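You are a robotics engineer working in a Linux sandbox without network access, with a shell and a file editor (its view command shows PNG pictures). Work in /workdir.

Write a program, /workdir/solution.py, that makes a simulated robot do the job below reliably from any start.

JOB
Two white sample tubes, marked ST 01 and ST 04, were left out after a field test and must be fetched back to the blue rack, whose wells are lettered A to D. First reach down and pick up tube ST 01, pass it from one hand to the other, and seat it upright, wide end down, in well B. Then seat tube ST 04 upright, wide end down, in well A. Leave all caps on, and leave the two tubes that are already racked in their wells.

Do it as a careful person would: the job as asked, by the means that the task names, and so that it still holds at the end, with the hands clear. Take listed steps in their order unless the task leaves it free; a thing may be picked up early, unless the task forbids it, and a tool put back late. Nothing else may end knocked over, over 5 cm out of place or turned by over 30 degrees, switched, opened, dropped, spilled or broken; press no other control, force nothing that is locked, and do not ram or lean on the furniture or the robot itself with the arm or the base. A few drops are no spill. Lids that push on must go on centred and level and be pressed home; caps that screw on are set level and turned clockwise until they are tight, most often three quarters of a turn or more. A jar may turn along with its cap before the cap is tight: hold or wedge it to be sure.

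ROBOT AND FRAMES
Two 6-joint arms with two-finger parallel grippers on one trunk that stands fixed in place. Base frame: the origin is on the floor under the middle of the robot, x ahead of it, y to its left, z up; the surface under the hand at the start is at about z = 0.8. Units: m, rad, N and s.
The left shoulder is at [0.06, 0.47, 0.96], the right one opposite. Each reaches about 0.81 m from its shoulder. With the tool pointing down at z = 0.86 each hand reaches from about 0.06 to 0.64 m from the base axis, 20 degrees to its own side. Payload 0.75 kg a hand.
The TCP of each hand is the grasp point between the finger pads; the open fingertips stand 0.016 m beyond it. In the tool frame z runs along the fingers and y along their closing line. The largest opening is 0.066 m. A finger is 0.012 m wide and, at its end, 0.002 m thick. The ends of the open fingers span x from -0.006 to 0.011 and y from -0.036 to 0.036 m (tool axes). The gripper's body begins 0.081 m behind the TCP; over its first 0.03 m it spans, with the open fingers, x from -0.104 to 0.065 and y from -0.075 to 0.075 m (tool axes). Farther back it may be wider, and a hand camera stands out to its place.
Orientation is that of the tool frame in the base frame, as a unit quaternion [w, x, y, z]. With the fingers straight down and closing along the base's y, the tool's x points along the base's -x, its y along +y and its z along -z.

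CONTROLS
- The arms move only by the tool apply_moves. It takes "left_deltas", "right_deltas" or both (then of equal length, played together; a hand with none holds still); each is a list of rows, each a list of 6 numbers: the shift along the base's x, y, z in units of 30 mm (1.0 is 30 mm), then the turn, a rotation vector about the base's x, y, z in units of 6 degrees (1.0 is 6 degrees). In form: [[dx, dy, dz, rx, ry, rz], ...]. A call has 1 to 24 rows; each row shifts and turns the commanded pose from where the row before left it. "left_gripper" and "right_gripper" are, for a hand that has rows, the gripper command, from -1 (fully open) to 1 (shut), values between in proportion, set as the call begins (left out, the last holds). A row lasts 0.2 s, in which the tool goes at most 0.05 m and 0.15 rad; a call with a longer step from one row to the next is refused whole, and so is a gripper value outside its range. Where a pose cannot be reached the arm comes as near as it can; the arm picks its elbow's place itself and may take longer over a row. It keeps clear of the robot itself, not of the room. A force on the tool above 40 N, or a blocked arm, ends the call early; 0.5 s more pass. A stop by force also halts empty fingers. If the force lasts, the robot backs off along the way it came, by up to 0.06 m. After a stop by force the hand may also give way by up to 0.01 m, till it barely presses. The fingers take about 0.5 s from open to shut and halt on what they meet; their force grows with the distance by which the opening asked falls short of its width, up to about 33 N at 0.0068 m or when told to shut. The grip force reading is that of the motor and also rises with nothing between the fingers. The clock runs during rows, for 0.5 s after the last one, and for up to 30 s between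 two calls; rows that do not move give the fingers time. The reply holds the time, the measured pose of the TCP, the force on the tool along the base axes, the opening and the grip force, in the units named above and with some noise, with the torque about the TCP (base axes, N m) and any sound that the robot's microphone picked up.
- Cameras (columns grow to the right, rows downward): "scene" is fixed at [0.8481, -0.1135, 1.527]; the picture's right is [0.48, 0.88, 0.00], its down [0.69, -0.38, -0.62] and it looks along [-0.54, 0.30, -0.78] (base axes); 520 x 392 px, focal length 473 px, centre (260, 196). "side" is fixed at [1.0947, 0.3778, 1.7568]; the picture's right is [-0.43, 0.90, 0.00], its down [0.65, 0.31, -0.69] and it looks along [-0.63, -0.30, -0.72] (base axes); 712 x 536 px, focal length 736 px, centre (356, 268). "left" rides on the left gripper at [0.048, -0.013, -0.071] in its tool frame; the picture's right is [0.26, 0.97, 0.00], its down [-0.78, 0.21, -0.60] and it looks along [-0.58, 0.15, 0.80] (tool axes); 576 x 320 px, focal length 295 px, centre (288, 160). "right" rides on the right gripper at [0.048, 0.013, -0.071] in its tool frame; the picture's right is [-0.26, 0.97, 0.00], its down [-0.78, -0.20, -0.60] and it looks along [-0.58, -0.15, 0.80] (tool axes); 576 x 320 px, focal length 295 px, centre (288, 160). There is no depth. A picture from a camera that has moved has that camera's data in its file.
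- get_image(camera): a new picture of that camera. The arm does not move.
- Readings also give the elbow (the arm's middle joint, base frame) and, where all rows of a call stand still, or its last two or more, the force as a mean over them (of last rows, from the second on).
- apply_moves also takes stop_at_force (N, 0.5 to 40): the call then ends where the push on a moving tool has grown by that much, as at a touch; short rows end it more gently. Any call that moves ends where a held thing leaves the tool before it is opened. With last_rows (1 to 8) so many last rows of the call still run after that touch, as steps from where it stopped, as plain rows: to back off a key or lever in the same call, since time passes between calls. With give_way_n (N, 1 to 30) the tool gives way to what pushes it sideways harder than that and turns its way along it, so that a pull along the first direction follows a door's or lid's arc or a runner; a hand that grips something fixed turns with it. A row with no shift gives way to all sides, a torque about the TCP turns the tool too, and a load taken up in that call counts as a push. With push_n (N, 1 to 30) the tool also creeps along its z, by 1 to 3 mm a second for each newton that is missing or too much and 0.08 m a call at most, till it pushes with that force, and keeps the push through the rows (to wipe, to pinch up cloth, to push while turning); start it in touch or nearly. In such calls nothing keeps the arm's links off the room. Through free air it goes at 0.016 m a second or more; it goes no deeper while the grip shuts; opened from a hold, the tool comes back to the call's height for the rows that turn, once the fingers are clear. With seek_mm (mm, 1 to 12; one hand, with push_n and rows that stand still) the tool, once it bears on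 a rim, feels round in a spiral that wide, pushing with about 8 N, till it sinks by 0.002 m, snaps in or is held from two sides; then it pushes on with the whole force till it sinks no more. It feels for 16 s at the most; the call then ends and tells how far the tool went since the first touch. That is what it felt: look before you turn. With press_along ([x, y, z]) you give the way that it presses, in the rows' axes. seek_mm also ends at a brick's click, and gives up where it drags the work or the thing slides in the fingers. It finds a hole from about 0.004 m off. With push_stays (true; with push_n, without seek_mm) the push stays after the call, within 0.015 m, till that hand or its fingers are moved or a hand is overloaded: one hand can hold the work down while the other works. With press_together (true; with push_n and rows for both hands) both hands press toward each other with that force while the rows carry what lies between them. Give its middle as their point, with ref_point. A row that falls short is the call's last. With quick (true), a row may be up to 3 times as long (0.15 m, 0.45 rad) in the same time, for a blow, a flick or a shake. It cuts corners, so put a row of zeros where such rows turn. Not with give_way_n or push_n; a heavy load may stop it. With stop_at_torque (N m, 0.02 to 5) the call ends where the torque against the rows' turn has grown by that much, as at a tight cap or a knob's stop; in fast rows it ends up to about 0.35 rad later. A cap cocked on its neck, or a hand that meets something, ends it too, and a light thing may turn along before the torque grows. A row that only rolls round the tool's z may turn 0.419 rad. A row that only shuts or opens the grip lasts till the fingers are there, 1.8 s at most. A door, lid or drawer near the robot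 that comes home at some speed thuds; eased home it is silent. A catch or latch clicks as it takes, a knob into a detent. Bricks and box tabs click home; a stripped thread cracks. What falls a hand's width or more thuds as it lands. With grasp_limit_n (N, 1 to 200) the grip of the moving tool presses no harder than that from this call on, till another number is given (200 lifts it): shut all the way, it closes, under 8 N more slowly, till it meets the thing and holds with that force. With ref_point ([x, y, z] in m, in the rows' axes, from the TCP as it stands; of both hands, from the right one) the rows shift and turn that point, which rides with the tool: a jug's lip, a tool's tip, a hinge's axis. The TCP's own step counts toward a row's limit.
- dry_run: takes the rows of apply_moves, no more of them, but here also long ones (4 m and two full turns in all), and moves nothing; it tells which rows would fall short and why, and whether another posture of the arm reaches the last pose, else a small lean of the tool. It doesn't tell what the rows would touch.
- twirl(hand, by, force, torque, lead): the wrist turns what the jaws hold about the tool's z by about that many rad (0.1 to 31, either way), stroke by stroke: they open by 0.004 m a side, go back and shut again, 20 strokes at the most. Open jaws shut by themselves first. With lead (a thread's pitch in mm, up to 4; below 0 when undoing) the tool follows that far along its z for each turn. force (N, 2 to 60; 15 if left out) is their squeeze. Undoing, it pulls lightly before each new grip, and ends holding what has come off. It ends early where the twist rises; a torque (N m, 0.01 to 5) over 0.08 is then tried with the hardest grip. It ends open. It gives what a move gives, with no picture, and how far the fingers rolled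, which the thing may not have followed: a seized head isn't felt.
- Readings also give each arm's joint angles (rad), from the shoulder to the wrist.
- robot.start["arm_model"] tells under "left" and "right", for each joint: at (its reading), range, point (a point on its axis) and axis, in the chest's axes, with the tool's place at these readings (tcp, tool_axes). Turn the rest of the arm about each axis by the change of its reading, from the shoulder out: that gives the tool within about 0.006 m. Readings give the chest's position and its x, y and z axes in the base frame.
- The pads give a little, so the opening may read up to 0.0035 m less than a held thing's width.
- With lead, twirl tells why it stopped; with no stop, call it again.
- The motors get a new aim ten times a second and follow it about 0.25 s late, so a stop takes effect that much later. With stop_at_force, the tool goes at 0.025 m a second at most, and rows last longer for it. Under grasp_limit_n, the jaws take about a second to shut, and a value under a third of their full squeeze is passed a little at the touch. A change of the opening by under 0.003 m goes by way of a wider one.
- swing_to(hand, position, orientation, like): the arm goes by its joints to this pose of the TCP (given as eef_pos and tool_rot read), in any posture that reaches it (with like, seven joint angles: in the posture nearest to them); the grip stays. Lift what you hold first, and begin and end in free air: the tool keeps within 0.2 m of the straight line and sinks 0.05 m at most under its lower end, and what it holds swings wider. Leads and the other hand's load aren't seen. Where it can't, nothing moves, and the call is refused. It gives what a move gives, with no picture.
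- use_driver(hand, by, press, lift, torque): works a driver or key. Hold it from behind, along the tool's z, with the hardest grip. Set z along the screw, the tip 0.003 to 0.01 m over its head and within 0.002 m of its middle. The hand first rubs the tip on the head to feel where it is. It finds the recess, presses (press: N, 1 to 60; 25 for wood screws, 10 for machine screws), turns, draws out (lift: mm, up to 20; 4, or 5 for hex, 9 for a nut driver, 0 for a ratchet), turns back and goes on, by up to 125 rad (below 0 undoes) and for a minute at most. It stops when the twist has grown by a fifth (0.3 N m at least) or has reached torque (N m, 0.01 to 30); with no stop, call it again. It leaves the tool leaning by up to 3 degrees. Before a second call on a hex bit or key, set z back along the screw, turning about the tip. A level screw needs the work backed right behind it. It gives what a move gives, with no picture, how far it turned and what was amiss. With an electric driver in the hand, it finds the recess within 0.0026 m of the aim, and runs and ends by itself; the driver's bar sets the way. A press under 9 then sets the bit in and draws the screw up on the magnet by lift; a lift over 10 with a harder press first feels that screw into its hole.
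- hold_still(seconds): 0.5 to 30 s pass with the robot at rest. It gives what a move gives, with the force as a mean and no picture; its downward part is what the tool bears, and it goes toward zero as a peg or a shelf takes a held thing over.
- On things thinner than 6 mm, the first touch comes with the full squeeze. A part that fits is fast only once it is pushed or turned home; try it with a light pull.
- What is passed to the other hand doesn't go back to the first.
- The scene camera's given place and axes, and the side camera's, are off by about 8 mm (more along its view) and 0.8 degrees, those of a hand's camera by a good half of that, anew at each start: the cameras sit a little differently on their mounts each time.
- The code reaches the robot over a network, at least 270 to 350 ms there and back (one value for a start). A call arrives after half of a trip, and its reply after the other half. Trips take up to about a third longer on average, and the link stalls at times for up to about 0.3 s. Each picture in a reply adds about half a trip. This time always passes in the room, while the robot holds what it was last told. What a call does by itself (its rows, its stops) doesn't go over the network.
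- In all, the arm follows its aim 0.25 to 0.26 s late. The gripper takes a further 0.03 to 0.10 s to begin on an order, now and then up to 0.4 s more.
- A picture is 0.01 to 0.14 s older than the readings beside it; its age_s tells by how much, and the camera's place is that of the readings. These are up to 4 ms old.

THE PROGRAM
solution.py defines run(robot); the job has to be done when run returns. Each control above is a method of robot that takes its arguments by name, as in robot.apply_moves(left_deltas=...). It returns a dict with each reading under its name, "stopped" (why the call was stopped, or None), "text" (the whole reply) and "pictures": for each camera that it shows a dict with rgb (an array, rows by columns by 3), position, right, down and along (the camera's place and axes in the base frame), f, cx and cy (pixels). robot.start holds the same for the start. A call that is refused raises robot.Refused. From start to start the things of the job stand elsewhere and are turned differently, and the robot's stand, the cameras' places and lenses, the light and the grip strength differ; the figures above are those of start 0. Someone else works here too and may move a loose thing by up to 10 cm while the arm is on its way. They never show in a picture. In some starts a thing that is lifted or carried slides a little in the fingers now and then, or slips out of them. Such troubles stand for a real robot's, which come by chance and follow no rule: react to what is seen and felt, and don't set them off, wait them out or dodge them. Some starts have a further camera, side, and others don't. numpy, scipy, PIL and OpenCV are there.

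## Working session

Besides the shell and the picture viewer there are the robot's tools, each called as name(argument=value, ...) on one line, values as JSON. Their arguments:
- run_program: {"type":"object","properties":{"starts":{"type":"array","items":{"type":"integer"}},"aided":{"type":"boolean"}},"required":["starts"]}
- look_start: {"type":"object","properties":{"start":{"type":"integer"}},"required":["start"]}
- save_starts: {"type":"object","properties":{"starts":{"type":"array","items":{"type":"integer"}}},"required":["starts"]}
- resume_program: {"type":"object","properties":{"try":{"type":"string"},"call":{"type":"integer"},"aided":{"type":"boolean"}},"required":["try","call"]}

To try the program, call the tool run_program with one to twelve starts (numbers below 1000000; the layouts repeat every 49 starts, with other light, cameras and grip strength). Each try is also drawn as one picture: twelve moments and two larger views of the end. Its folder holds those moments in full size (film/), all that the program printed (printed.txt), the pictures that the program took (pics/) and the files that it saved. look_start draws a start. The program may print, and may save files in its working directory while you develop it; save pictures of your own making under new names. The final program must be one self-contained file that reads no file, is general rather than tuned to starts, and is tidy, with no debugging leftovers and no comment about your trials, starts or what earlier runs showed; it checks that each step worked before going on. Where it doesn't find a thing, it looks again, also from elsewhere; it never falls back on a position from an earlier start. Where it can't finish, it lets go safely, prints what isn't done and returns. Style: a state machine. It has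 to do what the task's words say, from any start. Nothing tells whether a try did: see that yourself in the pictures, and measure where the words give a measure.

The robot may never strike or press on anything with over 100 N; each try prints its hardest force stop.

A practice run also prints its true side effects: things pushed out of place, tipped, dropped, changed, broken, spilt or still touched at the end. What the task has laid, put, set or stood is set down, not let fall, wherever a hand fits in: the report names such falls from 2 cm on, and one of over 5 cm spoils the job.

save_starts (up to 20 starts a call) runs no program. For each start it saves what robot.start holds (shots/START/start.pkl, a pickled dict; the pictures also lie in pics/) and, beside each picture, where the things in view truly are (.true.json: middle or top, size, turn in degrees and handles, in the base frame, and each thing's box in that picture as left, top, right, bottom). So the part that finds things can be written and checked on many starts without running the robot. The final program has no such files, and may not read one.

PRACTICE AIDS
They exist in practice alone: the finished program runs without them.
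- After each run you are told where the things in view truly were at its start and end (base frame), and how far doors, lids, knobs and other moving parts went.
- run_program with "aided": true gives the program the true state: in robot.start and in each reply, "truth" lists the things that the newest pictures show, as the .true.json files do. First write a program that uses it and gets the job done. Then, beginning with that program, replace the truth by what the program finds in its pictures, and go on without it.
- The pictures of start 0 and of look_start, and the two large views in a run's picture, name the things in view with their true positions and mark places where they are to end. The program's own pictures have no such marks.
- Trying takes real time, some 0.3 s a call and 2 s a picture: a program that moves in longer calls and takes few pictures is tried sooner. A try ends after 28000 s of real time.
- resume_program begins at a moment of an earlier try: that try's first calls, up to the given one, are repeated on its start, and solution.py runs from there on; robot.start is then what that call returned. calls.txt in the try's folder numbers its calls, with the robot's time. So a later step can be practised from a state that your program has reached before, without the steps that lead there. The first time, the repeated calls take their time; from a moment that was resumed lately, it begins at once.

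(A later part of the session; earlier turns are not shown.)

```bash
cd /workdir; ls -la dev/p*.py; grep -n "def correct" -A12 dev/p3_arm.py; grep -n "def ways_out" -A22 dev/p3_arm.py
```

```text
-rw-r--r-- 1 agent agent  4484 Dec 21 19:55 dev/p0_base.py
-rw-r--r-- 1 agent agent 24278 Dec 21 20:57 dev/p1_vision.py
-rw-r--r-- 1 agent agent  3153 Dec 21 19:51 dev/p2_label.py
-rw-r--r-- 1 agent agent 15797 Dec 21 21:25 dev/p3_arm.py
-rw-r--r-- 1 agent agent  5666 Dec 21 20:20 dev/p4_plan.py
-rw-r--r-- 1 agent agent 12114 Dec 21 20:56 dev/p5_world.py
-rw-r--r-- 1 agent agent 13922 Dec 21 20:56 dev/p6_job.py
127:    def correct(self, camera, marks, noise):
128-        """Learns the arm's flaws from its camera's true pose, as found from marks at known places."""
129-        true_tool = camera @ self.mount.inverse()
130-        local, self.misfit = true_tool.local(marks), Pose()
131-        moves = self.tool_at(self.joints + 1e-5 * np.eye(6)).point(local) - self.tool_at(self.joints).point(local)
132-        slopes = np.hstack([moves.reshape(6, -1).T / 1e-5, np.tile(np.eye(3), (len(marks), 1))])
133-        gain = np.linalg.solve(slopes @ self.doubt @ slopes.T + noise ** 2 * np.eye(marks.size), slopes @ self.doubt).T
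134-        self.flaws = self.flaws + gain @ (marks - self.tool.point(local)).ravel()
135-        self.doubt = self.doubt - gain @ slopes @ self.doubt + 0.01 * FLAW_DOUBT
136-        self.misfit = self.tool.inverse() @ true_tool
137-
138-    def view(self, picture):
139-        """A picture of the hand's camera, placed by where it shows the fingers, and these masked."""
179:        def ways_out(i, margin):
180-            count = 40
181-            shifts = (np.outer(RANDOM.uniform(0, 0.25, count), UP) + RANDOM.normal(size=(count, 3)) * [0.04, 0.04, 0]
182-                      - np.outer(RANDOM.uniform(0, 0.1, count), tools[i].axis))
183-            corners = self.solve(tools[i].shifted(shifts), ends[i])
184-            return np.array([ends[i]] + [c for c in corners if np.isfinite(c[0]) and is_clear(ends[i], c, margin)])
185-
186-        for margin in (0.05, 0.035, 0.02):
187-            if is_clear(*ends, margin):
188-                return ends
189-            firsts, lasts = ways_out(0, margin), ways_out(1, margin)
190-            firsts_w, lasts_w, ends_w = (joints * JOINT_WEIGHTS for joints in (firsts, lasts, ends))
191-            lengths = cdist(firsts_w, ends_w[:1]) + cdist(firsts_w, lasts_w) + cdist(ends_w[1:], lasts_w)
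192-            order = np.argsort(lengths, axis=None)
193-            for i, j in zip(*np.unravel_index(np.r_[order[:60], order[60::8]], lengths.shape)):
194-                if is_clear(firsts[i], lasts[j], margin):
195-                    return np.array([ends[0], firsts[i], lasts[j], goal])[[True, i > 0, j > 0, True]]
196-        return None
197-
198-    # Moving.
199-
200-    def take_reply(self, reply):
201-        for hand in (self, self.other):
```

```bash
cd /workdir; ls; ls dev dev_v1; wc -l dev/p*.py; cat dev/build.sh; cat dev/p0_base.py
```

```text
__pycache__
dev
dev_v1
pics
runs
shots
solution.py
start0
dev:
__pycache__
ba.py
build.sh
debug.py
errs.pkl
fake.py
fits.pkl
kin.py
lib.py
m0.png
m1.png
mont.py
old
p0_base.py
p1_vision.py
p2_label.py
p3_arm.py
p4_plan.py
p5_world.py
p6_job.py
rep.py
summ.py
t1.py
t10.py
t11.py
t12.py
t13.py
t14.py
t2.py
t3.py
t4.py
t5.py
t6.py
t7.py
t8.py
t9.py

dev_v1:
__pycache__
ba.py
build.sh
debug.py
errs.pkl
fake.py
fits.pkl
kin.py
lib.py
m0.png
m1.png
mont.py
old
p0_base.py
p1_vision.py
p2_label.py
p3_arm.py
p4_plan.py
p5_world.py
p6_job.py
rep.py
summ.py
t1.py
t10.py
t11.py
t12.py
t13.py
t14.py
t2.py
t3.py
t4.py
t5.py
t6.py
t7.py
t8.py
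t9.py
  142 dev/p0_base.py
  484 dev/p1_vision.py
   56 dev/p2_label.py
  292 dev/p3_arm.py
  103 dev/p4_plan.py
  253 dev/p5_world.py
  301 dev/p6_job.py
 1631 total
#!/bin/bash
# build.sh [dev [opts]] : writes solution.py
cd /workdir
python - "$@" <<'PY'
import glob,sys
parts=[open(f).read().strip('\n') for f in sorted(glob.glob('dev/p[0-9]_*.py'))]
s='\n\n\n'.join(parts)+'\n'
if len(sys.argv)>1: s+='_OPT=dict(%s)\n'%(sys.argv[2] if len(sys.argv)>2 else '')+open('dev/debug.py').read()
open('solution.py','w').write(s)
PY
python -m py_compile solution.py && wc -l solution.py
"""Fetches the sample tubes ST 01 and ST 04 back to wells B and A of the blue rack.

Things are found by fitting models of them to the pictures, and every camera is tied to the
rack. The hands hold a tube from the side and correct their own errors from what they see.
"""
import copy
import enum
import itertools

import cv2
import numpy as np
from scipy.ndimage import gaussian_filter, gaussian_filter1d, maximum_filter1d
from scipy.spatial.distance import cdist
from scipy.spatial.transform import Rotation

UP = np.array([0.0, 0.0, 1.0])
TABLE_Z = 0.8
WORK_AREA = np.array([[0.16, -0.55], [0.88, 0.62]])  # the part of the table that the hands can reach
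DEG = np.pi / 180
RANDOM = np.random.default_rng(0)


class Setback(Exception):
    """A step did not work; the job has to take stock before it goes on."""


# --------------------------------------------------------------------- geometry

def length(v):
    return np.linalg.norm(v, axis=-1)


def unit(v):
    return v / np.maximum(length(v)[..., None], 1e-12)


def turn(vector):
    return Rotation.from_rotvec(vector).as_matrix()


def turn_vector(matrix):
    return Rotation.from_matrix(matrix).as_rotvec()


def about(axis, angle):
    """Rotation matrices about the x (0), y (1) or z (2) axis."""
    i, j = (axis + 1) % 3, (axis + 2) % 3
    matrix = np.zeros(np.shape(angle) + (3, 3))
    matrix[..., axis, axis] = 1
    matrix[..., i, i] = matrix[..., j, j] = np.cos(angle)
    matrix[..., j, i], matrix[..., i, j] = np.sin(angle), -np.sin(angle)
    return matrix


def transposed(matrix):
    return np.swapaxes(matrix, -1, -2)


def angle_between(a, b):
    return np.arctan2(length(np.cross(a, b)), (a * b).sum(-1))


def swing(a, b):
    """The least rotation that takes direction a to direction b."""
    return turn(unit(np.cross(a, b)) * angle_between(a, b))


def ramp(value, full):
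    return np.clip(value / full, 0.0, 1.0)


def within_work_area(points):
    return ((points[..., :2] > WORK_AREA[0]) & (points[..., :2] < WORK_AREA[1])).all(-1)


class Pose:
    """A rigid frame, or a row of them: position p and axes R (as columns)."""

    def __init__(self, p=(0, 0, 0), R=np.eye(3)):
        rows = np.broadcast_shapes(np.shape(p)[:-1], np.shape(R)[:-2])
        self.p, self.R = p + np.zeros(rows + (3,)), R + np.zeros(rows + (3, 3))

    def __matmul__(self, other):
        return Pose(self.p + (self.R @ other.p[..., None])[..., 0], self.R @ other.R)

    def __getitem__(self, rows):
        return Pose(self.p[rows], self.R[rows])

    @property
    def axis(self):
        return self.R[..., 2]

    def inverse(self):
        return Pose(R=transposed(self.R)) @ Pose(-self.p)

    def point(self, local):
        """These local points in the base frame; a row of frames gives a set of points each."""
        return np.asarray(local) @ transposed(self.R) + (self.p if self.p.ndim == 1 else self.p[:, None])

    def local(self, points):
        return self.inverse().point(points)

    def at(self, height):
        """The point at this height on the frame's z axis."""
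        return self.p + np.multiply.outer(height, self.axis)

    def shifted(self, offset):
        return Pose(self.p + offset, self.R)

    def nudged(self, step, pivot):
        """Turned by step[3:] about the pivot, then shifted by step[:3]."""
        return Pose(pivot + step[..., :3], turn(step[..., 3:])) @ self.shifted(-pivot)

    def step_to(self, other):
        """The shift and turn from this pose to the other."""
        return np.concatenate([other.p - self.p, turn_vector(other.R @ transposed(self.R))], -1)


def lining_up(a, b):
    """The least motion that takes the origin and z axis of pose a to those of pose b."""
    return Pose(b.p, swing(a.axis, b.axis)) @ Pose(-a.p)


def rod(a, b, radius, count):
    """A row of spheres (x, y, z, radius) from a to b."""
    return np.insert(np.linspace(a, b, count, axis=-2), 3, radius, -1)


def placed(pose, spheres):
    return np.insert(pose.point(spheres[:, :3]), 3, spheres[:, 3], -1)


def anneal(score, start, spread, rounds=6, count=300):
    """Random search for the best score near a start; score takes rows of parameters."""
    best, spread = np.array(start, float), np.array(spread, float)
    for _ in range(rounds):
        trials = best + RANDOM.normal(size=(count, len(best))) * spread
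        trials[0] = best
        scores = score(trials)
        best = trials[np.argmax(scores)]
        spread *= 0.65
    return best, scores.max()
```

```bash
cd /workdir; cat dev/p1_vision.py
```

```text
# -------------------------------------------------------------------- pictures

BRIGHTER = np.ones(3) / 3
LESS_BLUE = np.array([0.8, 0.2, -0.5])
ANY_CHANGE = np.zeros(3)


class View:
    """A picture, its camera's pose, and a mask of the pixels that show the room."""

    def __init__(self, picture):
        rgb = np.asarray(picture["rgb"], np.float32)[..., :3]
        self.image = np.dstack([rgb, np.ones(rgb.shape[:2], np.float32)])
        self.camera = Pose(picture["position"], Rotation.from_matrix(np.column_stack(
            [picture["right"], picture["down"], picture["along"]])).as_matrix())
        self.f = picture["f"]
        self.centre = np.array([picture["cx"], picture["cy"]]) - 0.5

    def project(self, points):
        q = self.camera.local(points)
        return q[..., :2] / np.maximum(q[..., 2:], 1e-4) * self.f + self.centre

    def rays(self, pixels):
        return unit(np.insert((pixels - self.centre) / self.f, 2, 1.0, -1)) @ self.camera.R.T

    def pixel_size(self, point):
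        return max(self.camera.local(point)[2], 0.02) / self.f

    def sample(self, pixels):
        """The colours at these pixels, and whether each is in sight."""
        flat = np.clip(pixels.reshape(-1, 2), -9, 9999).astype(np.float32)
        padded = np.pad(flat, ((0, -len(flat) % 512), (0, 0))).reshape(-1, 512, 2)
        found = cv2.remap(self.image, padded, None, cv2.INTER_LINEAR).reshape(-1, 4)
        found = found[:len(flat)].reshape(*pixels.shape[:-1], 4)
        return found[..., :3], found[..., 3] > 0.99

    def look(self, points):
        return self.sample(self.project(points))

    def hide(self, corners, margin=0):
        """Masks the convex body with these corners."""
        corners = corners[self.camera.local(corners)[:, 2] > 0.005]
        if len(corners) > 2:
            hull = cv2.convexHull(self.project(corners).round().astype(np.int32))
            mask = np.zeros(self.image.shape[:2], np.uint8)
            cv2.fillConvexPoly(mask, hull, 1)
            cv2.polylines(mask, [hull], True, 1, 2 * margin + 1)
            self.image[mask > 0, 3] = 0

    def without(self, spheres, target):
        """A copy in which those spheres are masked that are nearer than the target point."""
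        view = copy.copy(self)
        mask = np.ones(self.image.shape[:2], np.uint8)
        nearer = length(spheres[:, :3] - self.camera.p) < length(target - self.camera.p)
        for sphere in spheres[nearer & (self.camera.local(spheres[:, :3])[:, 2] > 2 * spheres[:, 3])]:
            cv2.circle(mask, self.project(sphere[:3]).round().astype(int).tolist(),
                       int(sphere[3] / self.pixel_size(sphere[:3])), 0, -1)
        view.image = np.dstack([self.image[..., :3], self.image[..., 3] * mask])
        return view


class Edges:
    """Short stretches of a model's edges, each with the colour change expected across it."""
    STEPS = np.linspace(0.1, 0.9, 7)

    def __init__(self):
        self.points, self.across, self.change = [], [], []

    def add(self, points, across, change):
        self.points.append(points)
        self.across.append(np.broadcast_to(across, points.shape))
        self.change.append(change)

    def line(self, a, b, across, change, pieces=1):
        for i in range(pieces):
            self.add(a + np.outer((i + self.STEPS) / pieces, b - a), across, change)

    def arc(self, centre, first, second, radius, span, change, across=None):
        angles = span[0] + self.STEPS * (span[1] - span[0])
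        radial = np.outer(np.cos(angles), first) + np.outer(np.sin(angles), second)
        self.add(centre + radius * radial, radial if across is None else across, change)

    def drop(self, is_hidden):
        keep = ~is_hidden(np.array(self.points)).any(1)
        self.points, self.across, self.change = (
            list(itertools.compress(part, keep)) for part in (self.points, self.across, self.change))


def measure_edges(view, edges, pivot, offsets, blur):
    """Per stretch in sight: the edge strength at each pixel offset across it, and the
    pixels that it travels per unit of shift and of turn about the pivot."""
    points, across, change = map(np.array, (edges.points, edges.across, edges.change))
    if not len(points):
        return np.zeros((0, len(offsets))), np.zeros((0, 6))
    pixels = view.project(points)
    normals = unit(np.gradient(pixels, axis=1))[..., ::-1] * [1, -1]
    outward = view.project(points + 1e-4 * across) - pixels
    normals *= np.sign((normals * outward).sum((1, 2)))[:, None, None]
    colours, seen = view.sample(pixels[:, :, None] + normals[:, :, None] * offsets[:, None])
    clear = seen.all(1)
    pitch = offsets[1] - offsets[0]
    slope = gaussian_filter1d(colours.mean(1), blur / pitch, axis=1, order=1, mode="nearest") / pitch
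    strength = np.where(change.any(1)[:, None], np.maximum(np.einsum("ntc,nc->nt", slope, change), 0),
                        np.sqrt((slope ** 2).mean(2)))
    blind = maximum_filter1d(~clear, int(4 / pitch) + 1, axis=1)
    strength[blind] = 0
    middle = len(Edges.STEPS) // 2
    centre, normal = points[:, middle], normals[:, middle]
    shift = np.stack([((view.project(centre + 1e-5 * e) - pixels[:, middle]) * normal).sum(1) / 1e-5
                      for e in np.eye(3)], 1)
    usable = ~blind[:, len(offsets) // 2] & (view.camera.local(centre)[:, 2] > 0.02)
    return strength[usable], np.hstack([shift, np.cross(centre - pivot, shift)])[usable]


class Fit:
    """A fitted pose, with its uncertainty and how many of its edges were in sight and found."""

    def __init__(self, pose, covariance=None, in_sight=0, found=0):
        self.pose, self.in_sight, self.found = pose, in_sight, found
        self.likeness = self.merit = 0
        self.error = np.full(6, np.inf) if covariance is None else np.sqrt(np.diag(covariance))
        self.support = found / max(in_sight, 1)


def fit_edges(views, model, pose, anchor, slack, prior=None, reaches=(5, 3, 2)):
    """Moves a model until its edges lie on those of the pictures.

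    model(pose, view) gives its Edges. The anchor is the model's point about which it is
    turned; slack (6 x 6) is the covariance of that point's shift and turn from the prior pose.
    """
    prior = prior or pose
    stiffness = np.linalg.inv(slack)
    fit = Fit(pose)
    for reach in reaches:
        pivot = pose.point(anchor)
        offsets = np.arange(-reach - 3, reach + 3.1, 0.5)
        strength, motion = (np.vstack(part) for part in zip(
            *(measure_edges(view, model(pose, view), pivot, offsets, max(0.8, reach / 5)) for view in views)))
        if len(motion) < 6:
            return Fit(pose)
        drift = (prior @ Pose(anchor)).step_to(pose @ Pose(anchor))
        merit = strength / (strength + 10)
        rows = np.arange(len(motion))
        basis = np.linalg.cholesky(np.linalg.inv(stiffness + motion.T @ motion * 8 / len(rows) / reach ** 2))

        def score(trials):
            steps = trials @ basis.T
            places = np.clip((steps @ motion.T - offsets[0]) * 2, 0, len(offsets) - 1).round().astype(int)
            return merit[rows, places].sum(1) - 0.1 * ((steps + drift) @ stiffness * (steps + drift)).sum(1)

        step = basis @ anneal(score, np.zeros(6), np.ones(6), count=600)[0] if reach > 2 else np.zeros(6)
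        before, here, after = strength[:, :-2], strength[:, 1:-1], strength[:, 2:]
        peaks = (here > before) & (here >= after) & (np.minimum(before, after) > 0)
        places = offsets[1:-1] + 0.25 * (after - before) / np.maximum(2 * here - before - after, 1e-6)
        for _ in range(4):
            misses = places - (motion @ step)[:, None]
            weights = peaks * merit[:, 1:-1] / (1 + (misses / 0.8) ** 2) ** 2
            best = weights.argmax(1)
            weight = weights[rows, best] / 0.35 ** 2
            normal = stiffness + motion.T @ (motion * weight[:, None])
            step = np.linalg.solve(normal, motion.T @ (weight * places[rows, best]) - stiffness @ drift)
        pose = pose.nudged(step, pivot)
        found = peaks[rows, best] & (np.abs(misses[rows, best]) < 1) & (here[rows, best] > 3)
        fit = Fit(pose, np.linalg.inv(normal), len(rows), int(found.sum()))
    return fit


def slack_of(shift, tilt):
    return np.diag(np.r_[np.broadcast_to(shift, 3), np.broadcast_to(tilt, 3)] ** 2)


def facing(points, axes, camera):
    """Directions square to an axis: toward the camera, and sideways to it."""
    toward = camera - points
    toward = unit(toward - (toward * axes).sum(-1, keepdims=True) * axes)
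    return toward, np.cross(axes, toward)


def add_outline(edges, view, centre, axis, radius, heights, change, pieces=1):
    """Adds both outlines of a cylinder."""
    toward, side = facing(centre, axis, view.camera.p)
    lean = min(radius / max((view.camera.p - centre) @ toward, radius), 0.9)
    for sign in (-1, 1):
        out = lean * toward + sign * np.sqrt(1 - lean ** 2) * side
        low, high = (centre + h * axis + radius * out for h in heights)
        edges.line(low, high, out, change, pieces)


# ---------------------------------------------------------------------- fingers

def finger_outline(side, opening):
    """A finger's outline as its hand's camera sees it, in the tool frame."""
    outline = np.array([[0.0130, 0.0088, -0.002], [0.0092, 0.0015, 0.016], [0.0080, -0.0002, 0.016],
                        [-0.0005, -0.0002, 0.016], [-0.0067, 0.0014, -0.002]])
    return (outline + [0, opening / 2, 0]) * [1, side, 1]


def finger_corners(side, opening):
    """Corners of a wedge that encloses a finger, in the tool frame."""
    corners = np.array([(x, y, z) for z, xs, ys in ((0.016, (-0.001, 0.010), (0, 0.002)),
                                                    (-0.045, (-0.022, 0.027), (0, 0.024)))
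                        for x in xs for y in ys])
    return (corners + [0, opening / 2, 0]) * [1, side, 1]


def fit_fingers(view, tool, opening):
    """Finds the tool frame from the dark outline of the open fingers."""
    def model(pose, _):
        edges = Edges()
        for side in (-1, 1):
            a, b, c, d, e = pose.point(finger_outline(side, opening))
            edges.line(a, b, pose.R[:, 0], BRIGHTER, 3)
            edges.line(c, d, pose.axis, BRIGHTER, 2)
            edges.line(d, e, -pose.R[:, 0], BRIGHTER, 3)
        return edges

    edges = model(tool, view)
    points = np.array(edges.points)[:, 3]
    pixels = view.project(points)
    along = unit(view.project(np.array(edges.points)[:, 4]) - pixels)[:, ::-1] * [1, -1]
    outward = view.project(points + 1e-3 * np.array(edges.across)[:, 3]) - pixels
    normals = along * np.sign((along * outward).sum(1, keepdims=True))

    def score(shifts):
        pixels = view.project(points + shifts[:, None])
        total = 0
        for gap in (3, 7):
            outer, inner = (np.log(view.sample(pixels + s * gap * normals)[0].mean(-1) + 25) for s in (1, -1))
            total = total + np.clip(outer - inner, -0.7, 0.7).mean(1) - 0.3 * inner.mean(1)
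        return total

    shift = anneal(score, np.zeros(3), np.full(3, 0.005), rounds=7, count=1500)[0]
    return fit_edges([view], model, tool.shifted(shift), np.zeros(3), slack_of(0.005, 0.5 * DEG), tool,
                     (8, 5, 3, 2))


# ------------------------------------------------------------------------ tubes
# A tube's frame has its origin in the middle of the foot and z toward the cap.

TUBE_LENGTH = 0.195
FOOT_RADIUS = 0.0205
SHAFT_RADIUS = 0.0095
CAP_RADIUS = 0.011
TUBE_MIDDLE = 0.125
# Height and radius of the places by which a tube is known.
TUBE_SPOTS = np.array([
    (0.058, 0.0145), (0.081, 0.0100),                                       # collar, brown band
    (0.096, 0.0095), (0.111, 0.0095), (0.126, 0.0095), (0.141, 0.0095), (0.156, 0.0095),  # shaft
    (0.168, 0.0090), (0.187, 0.0110)])                                      # dark band, cap
TUBE_SPHERES = np.vstack([rod((0, 0, 0.012), (0, 0, 0.012), FOOT_RADIUS + 0.002, 1),
                          rod((0, 0, 0.035), (0, 0, 0.055), 0.016, 2), rod((0, 0, 0.075), (0, 0, 0.186), 0.012, 9)])


def tube_pose(middle, axis, like=None):
    axis, like = unit(axis), like or Pose()
    return Pose(middle - TUBE_MIDDLE * axis, swing(like.axis, axis) @ like.R)


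def tube_likeness(view, middles, axes):
    """How much the picture looks like a tube at each of these places: 0 to 1."""
    toward, side = (v[:, None, None] for v in facing(middles, axes, view.camera.p))
    heights, radii = TUBE_SPOTS.T[:, :, None, None]
    lateral = np.array([-1.4, -0.55, 0, 0.55, 1.4])[:, None]
    forward = np.sqrt(np.maximum(1 - lateral ** 2, 0))
    colours, seen = view.look(middles[:, None, None] + (heights - TUBE_MIDDLE) * axes[:, None, None]
                              + radii * (lateral * side + forward * toward))
    logs = np.log(colours + 20)
    light = logs.mean(-1)[:, :, 1:4]
    shown = seen[:, :, 1:4].all(-1)

    def step(bright, dark, full):
        contrast = np.clip((light[:, bright] - light[:, dark]) / full, -1, 1)
        return np.where(shown[:, bright] & shown[:, dark], (contrast.mean(1) + contrast.min(1)) / 2, 0.3)

    bands = step(6, 7, 0.5) + step(8, 7, 0.5) + step(2, 1, 0.3) + 0.7 * step(0, 1, 0.3)
    outline = np.abs(logs[:, :, [0, 4]] - logs[:, :, [1, 3]]).max(-1)
    outline = np.where(seen[:, :, [0, 4]] & seen[:, :, [1, 3]], ramp(outline, 0.25), 0.3).mean(1).min(1)
    shaft = light[:, 2:7].max(-1)
    both = shown[:, 2:6] & shown[:, 3:7]
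    uneven = np.where(both, ramp(np.abs(np.diff(shaft)), 0.4), 0.3).mean(1)
    tint = np.where(shown[:, 2:7], ramp(np.ptp(logs[:, 2:7, 1:4], axis=-1).min(-1), 0.5), 0.3).mean(1)
    murky = np.where(shown[:, 2:7], ramp(np.log(130) - shaft, 0.8), 0.2).mean(1)
    return (bands + 2 * outline - 2 * uneven - tint - 2 * murky) / 5.7


def tube_edges(pose, view):
    edges = Edges()
    for radius, heights, pieces in ((0.0137, (0.018, 0.046), 2), (0.0145, (0.053, 0.063), 1),
                                    (0.0101, (0.076, 0.088), 1), (SHAFT_RADIUS, (0.090, 0.162), 5),
                                    (0.0088, (0.167, 0.175), 1), (CAP_RADIUS, (0.179, 0.192), 1)):
        add_outline(edges, view, pose.p, pose.axis, radius, heights, ANY_CHANGE, pieces)
    toward, side = facing(pose.at(TUBE_MIDDLE), pose.axis, view.camera.p)
    eye = pose.local(view.camera.p)[2]
    rings = [(0.0890, SHAFT_RADIUS, BRIGHTER), (0.1630, SHAFT_RADIUS, -BRIGHTER), (0.0522, 0.0135, BRIGHTER),
             (0.1775, CAP_RADIUS if eye > 0.1775 else 0.0088, BRIGHTER)]
    for (height, radius, change), span in itertools.product(rings, ((-0.9, 0), (0, 0.9))):
        edges.arc(pose.at(height), toward, side, radius, span, change, pose.axis)
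    if eye > 0:
        for span in ((-1.5, -0.75), (-0.75, 0), (0, 0.75), (0.75, 1.5)):
            edges.arc(pose.p, toward, side, FOOT_RADIUS, span, ANY_CHANGE)
    return edges


def fit_tube(views, middle, axis, slack, prior=None):
    """Fits a tube from a rough place; gives the fit, with its likeness and its merit in all."""
    def likeness(middles, axes):
        return np.mean([tube_likeness(view, middles, unit(axes)) for view in views], 0)

    spread = np.minimum(np.sqrt(np.diag(slack)), np.r_[[0.003] * 3, [3 * DEG] * 3])
    best, _ = anneal(lambda x: likeness(x[:, :3], x[:, 3:]), np.r_[middle, axis], spread, rounds=4, count=150)
    reach = int(np.clip(0.004 / min(view.pixel_size(middle) for view in views), 3, 12))
    fit = fit_edges(views, tube_edges, tube_pose(best[:3], best[3:], prior), TUBE_MIDDLE * UP, slack,
                    prior or tube_pose(middle, axis), (reach, 3, 2))
    fit.likeness = likeness(fit.pose.at(TUBE_MIDDLE)[None], fit.pose.axis[None])[0]
    fit.merit = fit.likeness + fit.support
    return fit


def search_tubes(view, middles, axes, slack, most):
    """The tubes that a picture shows at or near any of the given trial places."""
    within = view.look(middles + 0.03 * axes)[1] | view.look(middles - 0.03 * axes)[1]
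    middles, axes = middles[within], axes[within]
    scores = np.zeros(len(middles))
    for i in range(0, len(middles), 4000):
        scores[i:i + 4000] = tube_likeness(view, middles[i:i + 4000], axes[i:i + 4000])
    fits = []
    while len(fits) < most and scores.max(initial=0) > 0.3:
        i = np.argmax(scores)
        fits.append(fit_tube([view], middles[i], axes[i], slack))
        sight = unit(middles[i] - view.camera.p)
        scores[length(np.cross(middles - middles[i], sight)) < 0.015] = -1
    return [fit for fit in fits if fit.merit > 1.35 and fit.support > 0.7 and fit.found > 15]


def track_tube(views, expected, shift, tilt):
    """The tube within about this shift and tilt of where it is expected, or None."""
    slack = slack_of(shift, tilt)
    draws = RANDOM.normal(size=(8000, 6)) * 1.2
    middles = expected.at(TUBE_MIDDLE) + draws[:, :3] * shift
    axes = unit(expected.axis + draws[:, 3:] * tilt)
    scores = np.mean([tube_likeness(view, middles, axes) for view in views], 0) - 0.005 * (draws ** 2).sum(1)
    fits = [fit_tube(views, expected.at(TUBE_MIDDLE), expected.axis, slack, expected)]
    for _ in range(3):
        i = np.argmax(scores)
        fits.append(fit_tube(views, middles[i], axes[i], slack, expected))
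        scores[length(middles - middles[i]) < np.max(shift) / 2] = -9
    best = max(fits, key=lambda fit: fit.merit + 0.01 * fit.found)
    return best if best.merit > 1.05 and best.support > 0.6 and best.found >= 8 else None


def shows_tube(view, pose):
    """Whether a picture bears out a tube in just this pose."""
    fit = fit_edges([view], tube_edges, pose, TUBE_MIDDLE * UP, slack_of(0.0005, 0.3 * DEG), reaches=(2,))
    return fit.found >= 9 and fit.support > 0.6


def slide_of(view, pose):
    """How far along its axis a tube lies from this pose, by its light and dark bands; None if unclear."""
    toward, side = facing(pose.at(TUBE_MIDDLE), pose.axis, view.camera.p)
    lateral = np.linspace(-0.5, 0.5, 5)[:, None]
    strip = SHAFT_RADIUS * (lateral * side + np.sqrt(1 - lateral ** 2) * toward)
    slides = np.arange(-0.06, 0.06, 0.0005)
    scores = -4 * np.abs(slides)
    for height, sign in ((0.089, 1), (0.163, -1), (0.1775, 1)):
        heights = height + slides[:, None] + np.r_[-8:0, 1:9] * 0.0005
        colours, seen = view.look(pose.at(heights)[:, :, None] + strip)
        below, above = np.split(np.log(colours.mean(-1) + 10), 2, 1)
        wide, sharp = np.median(above, 1) - np.median(below, 1), above[:, 1] - below[:, -2]
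        contrast = np.sort(np.clip(sign * wide, -0.7, 0.7) + np.clip(sign * sharp, -0.7, 0.7), 1)[:, 1]
        scores += np.where(seen.all((1, 2)), contrast - 0.2, 0)
    return slides[np.argmax(scores)] if scores.max() > 0.25 else None


# ------------------------------------------------------------------------- rack
# The rack's frame lies on the table amid the wells, with y toward A and the letters at -x.

WELL_Y = {"A": 0.099, "B": 0.033, "C": -0.033, "D": -0.099}
WELL_FLOOR, WELL_RIM = 0.008, 0.038
WELL_DEPTH = WELL_RIM - WELL_FLOOR
WELL_RADIUS, WALL_RADIUS = 0.0239, 0.0272
PLATE = np.array([(-0.0453, -0.1344), (0.037, -0.1344), (0.037, 0.1344), (-0.0453, 0.1344)])
RACK_SPHERES = np.vstack([rod((x, -0.115, 0.015), (x, 0.115, 0.015), 0.026, 9) for x in (-0.016, 0.012)])


def well_pose(rack, letter):
    return rack @ Pose([0, WELL_Y[letter], WELL_FLOOR])


def blueness(colours):
    return ramp((colours[..., 2] - colours[..., 0]) / (colours[..., 2] + colours[..., 0] + 20) - 0.12, 0.15)


def rack_likeness(view, poses):
    """How much the picture looks like the rack in each of these poses: 0 to 1."""
    def rectangle(margin):
        corners = PLATE + np.sign(PLATE) * margin
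        return np.vstack([np.linspace(corners[i - 1], corners[i], 6 + 6 * (i % 2 == 0), endpoint=False)
                          for i in range(4)])

    rims = [(0.02 * np.cos(a), y + 0.02 * np.sin(a), WELL_RIM) for y in WELL_Y.values() for a in range(6)]
    inside = np.vstack([np.insert(rectangle(-0.006), 2, WELL_FLOOR, 1), rims])
    outside = np.insert(np.vstack([rectangle(0.008), rectangle(0.025)]), 2, 0.004, 1)
    total = 0
    for points, sign in ((inside, 1), (outside, -1)):
        colours, seen = view.look(poses.point(points))
        total = total + np.where(seen, sign * (blueness(colours) - 0.5), 0).mean(1)
    return total


def rack_edges(pose, view):
    edges = Edges()
    x, y = pose.R[:, 0], pose.R[:, 1]
    eye = pose.local(view.camera.p)
    for well in WELL_Y.values():
        centre = pose.point([0, well, WELL_RIM])
        toward, side = facing(centre, pose.axis, view.camera.p)
        for start in np.arange(-6, 6) * np.pi / 6:
            span = (start, start + np.pi / 6)
            near = abs(start + np.pi / 12) < np.pi / 2
            edges.arc(centre, toward, side, WELL_RADIUS, span, BRIGHTER)
            edges.arc(centre, toward, side, WALL_RADIUS, span, -BRIGHTER if near else ANY_CHANGE)
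        add_outline(edges, view, pose.point([0, well, 0]), pose.axis, WALL_RADIUS, (0.012, 0.034), ANY_CHANGE)
    for a, b in zip(PLATE, np.roll(PLATE, -1, 0)):
        out = unit(np.array([b[1] - a[1], a[0] - b[0]]))
        faces_camera = (eye[:2] - a) @ out > 0
        for height, change in (((0.0076, -BRIGHTER), (0.0017, LESS_BLUE)) if faces_camera
                               else ((0.0076, LESS_BLUE),)):
            edges.line(pose.point([*a, height]), pose.point([*b, height]), out[0] * x + out[1] * y, change,
                       round(np.linalg.norm(b - a) / 0.027))

    def behind_a_wall(points):
        local = pose.local(points)
        sight = (eye - local) / np.maximum(eye[2] - local[..., 2:], 1e-3)
        rises = np.maximum(WELL_RIM - local[..., 2:], 0) * np.linspace(0.1, 1, 8)
        passing = local[..., None, :2] + rises[..., None] * sight[..., None, :2]
        distance = np.min([np.hypot(passing[..., 0], passing[..., 1] - well) for well in WELL_Y.values()], 0)
        return (distance.min(-1) < WALL_RADIUS - 0.0005) & (local[..., 2] < WELL_RIM - 0.004)

    edges.drop(behind_a_wall)
    return edges


def hide_near_wall(view, well):
    """Masks the part of a well's wall that lies between the camera and a tube in the well."""
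    toward, side = facing(well.p, well.axis, view.camera.p)
    for start in np.arange(-3, 3) * np.pi / 6:
        view.hide(np.array([well.at(height) + radius * (np.cos(a) * toward + np.sin(a) * side)
                            for a in (start, start + np.pi / 6) for radius in (WELL_RADIUS, WALL_RADIUS)
                            for height in (-WELL_FLOOR, WELL_DEPTH)]), 1)


def fit_rack(view, rack, pivot, shift, tilt):
    """The rack as a picture shows it, within about this shift, and this tilt about the pivot,
    of where it is expected; None if it is not there."""
    spread = np.sqrt(np.diag(slack_of(shift, tilt)))

    def score(steps):
        return rack_likeness(view, rack.nudged(steps, pivot)) - 0.004 * ((steps / spread) ** 2).sum(1)

    step, likeness = anneal(score, np.zeros(6), spread, rounds=7, count=500)
    if likeness < 0.15:
        return None
    reach = int(np.clip(0.008 / view.pixel_size(rack.p), 4, 12))
    fit = fit_edges([view], rack_edges, rack.nudged(step, pivot), rack.local(pivot), slack_of(shift, tilt), rack,
                    (reach, 4, 3, 2))
    return fit if fit.support > 0.55 and fit.found > 18 else None


def search_rack(view):
    """The rack anywhere on the table: its fits, in both of the ways round that it might stand."""
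    rows, columns = np.nonzero(blueness(view.image) * view.image[..., 3] > 0.9)
    rays = view.rays(np.column_stack([columns, rows]))
    rays = rays[rays[:, 2] < -0.1]
    places = view.camera.p + rays * ((TABLE_Z + 0.02 - view.camera.p[2]) / rays[:, 2:])
    places = places[within_work_area(places)]
    if len(places) < 50:
        return []
    trials = Pose(places[RANDOM.integers(len(places), size=8000)] - 0.02 * UP,
                  about(2, RANDOM.uniform(-np.pi / 2, np.pi / 2, 8000)))
    best = trials[np.argmax(rack_likeness(view, trials))]
    fits = [fit_rack(view, best @ Pose(R=about(2, half_turn)), best.p, (0.015, 0.015, 0.008), (DEG, DEG, 6 * DEG))
            for half_turn in (0, np.pi)]
    return [fit for fit in fits if fit]
```

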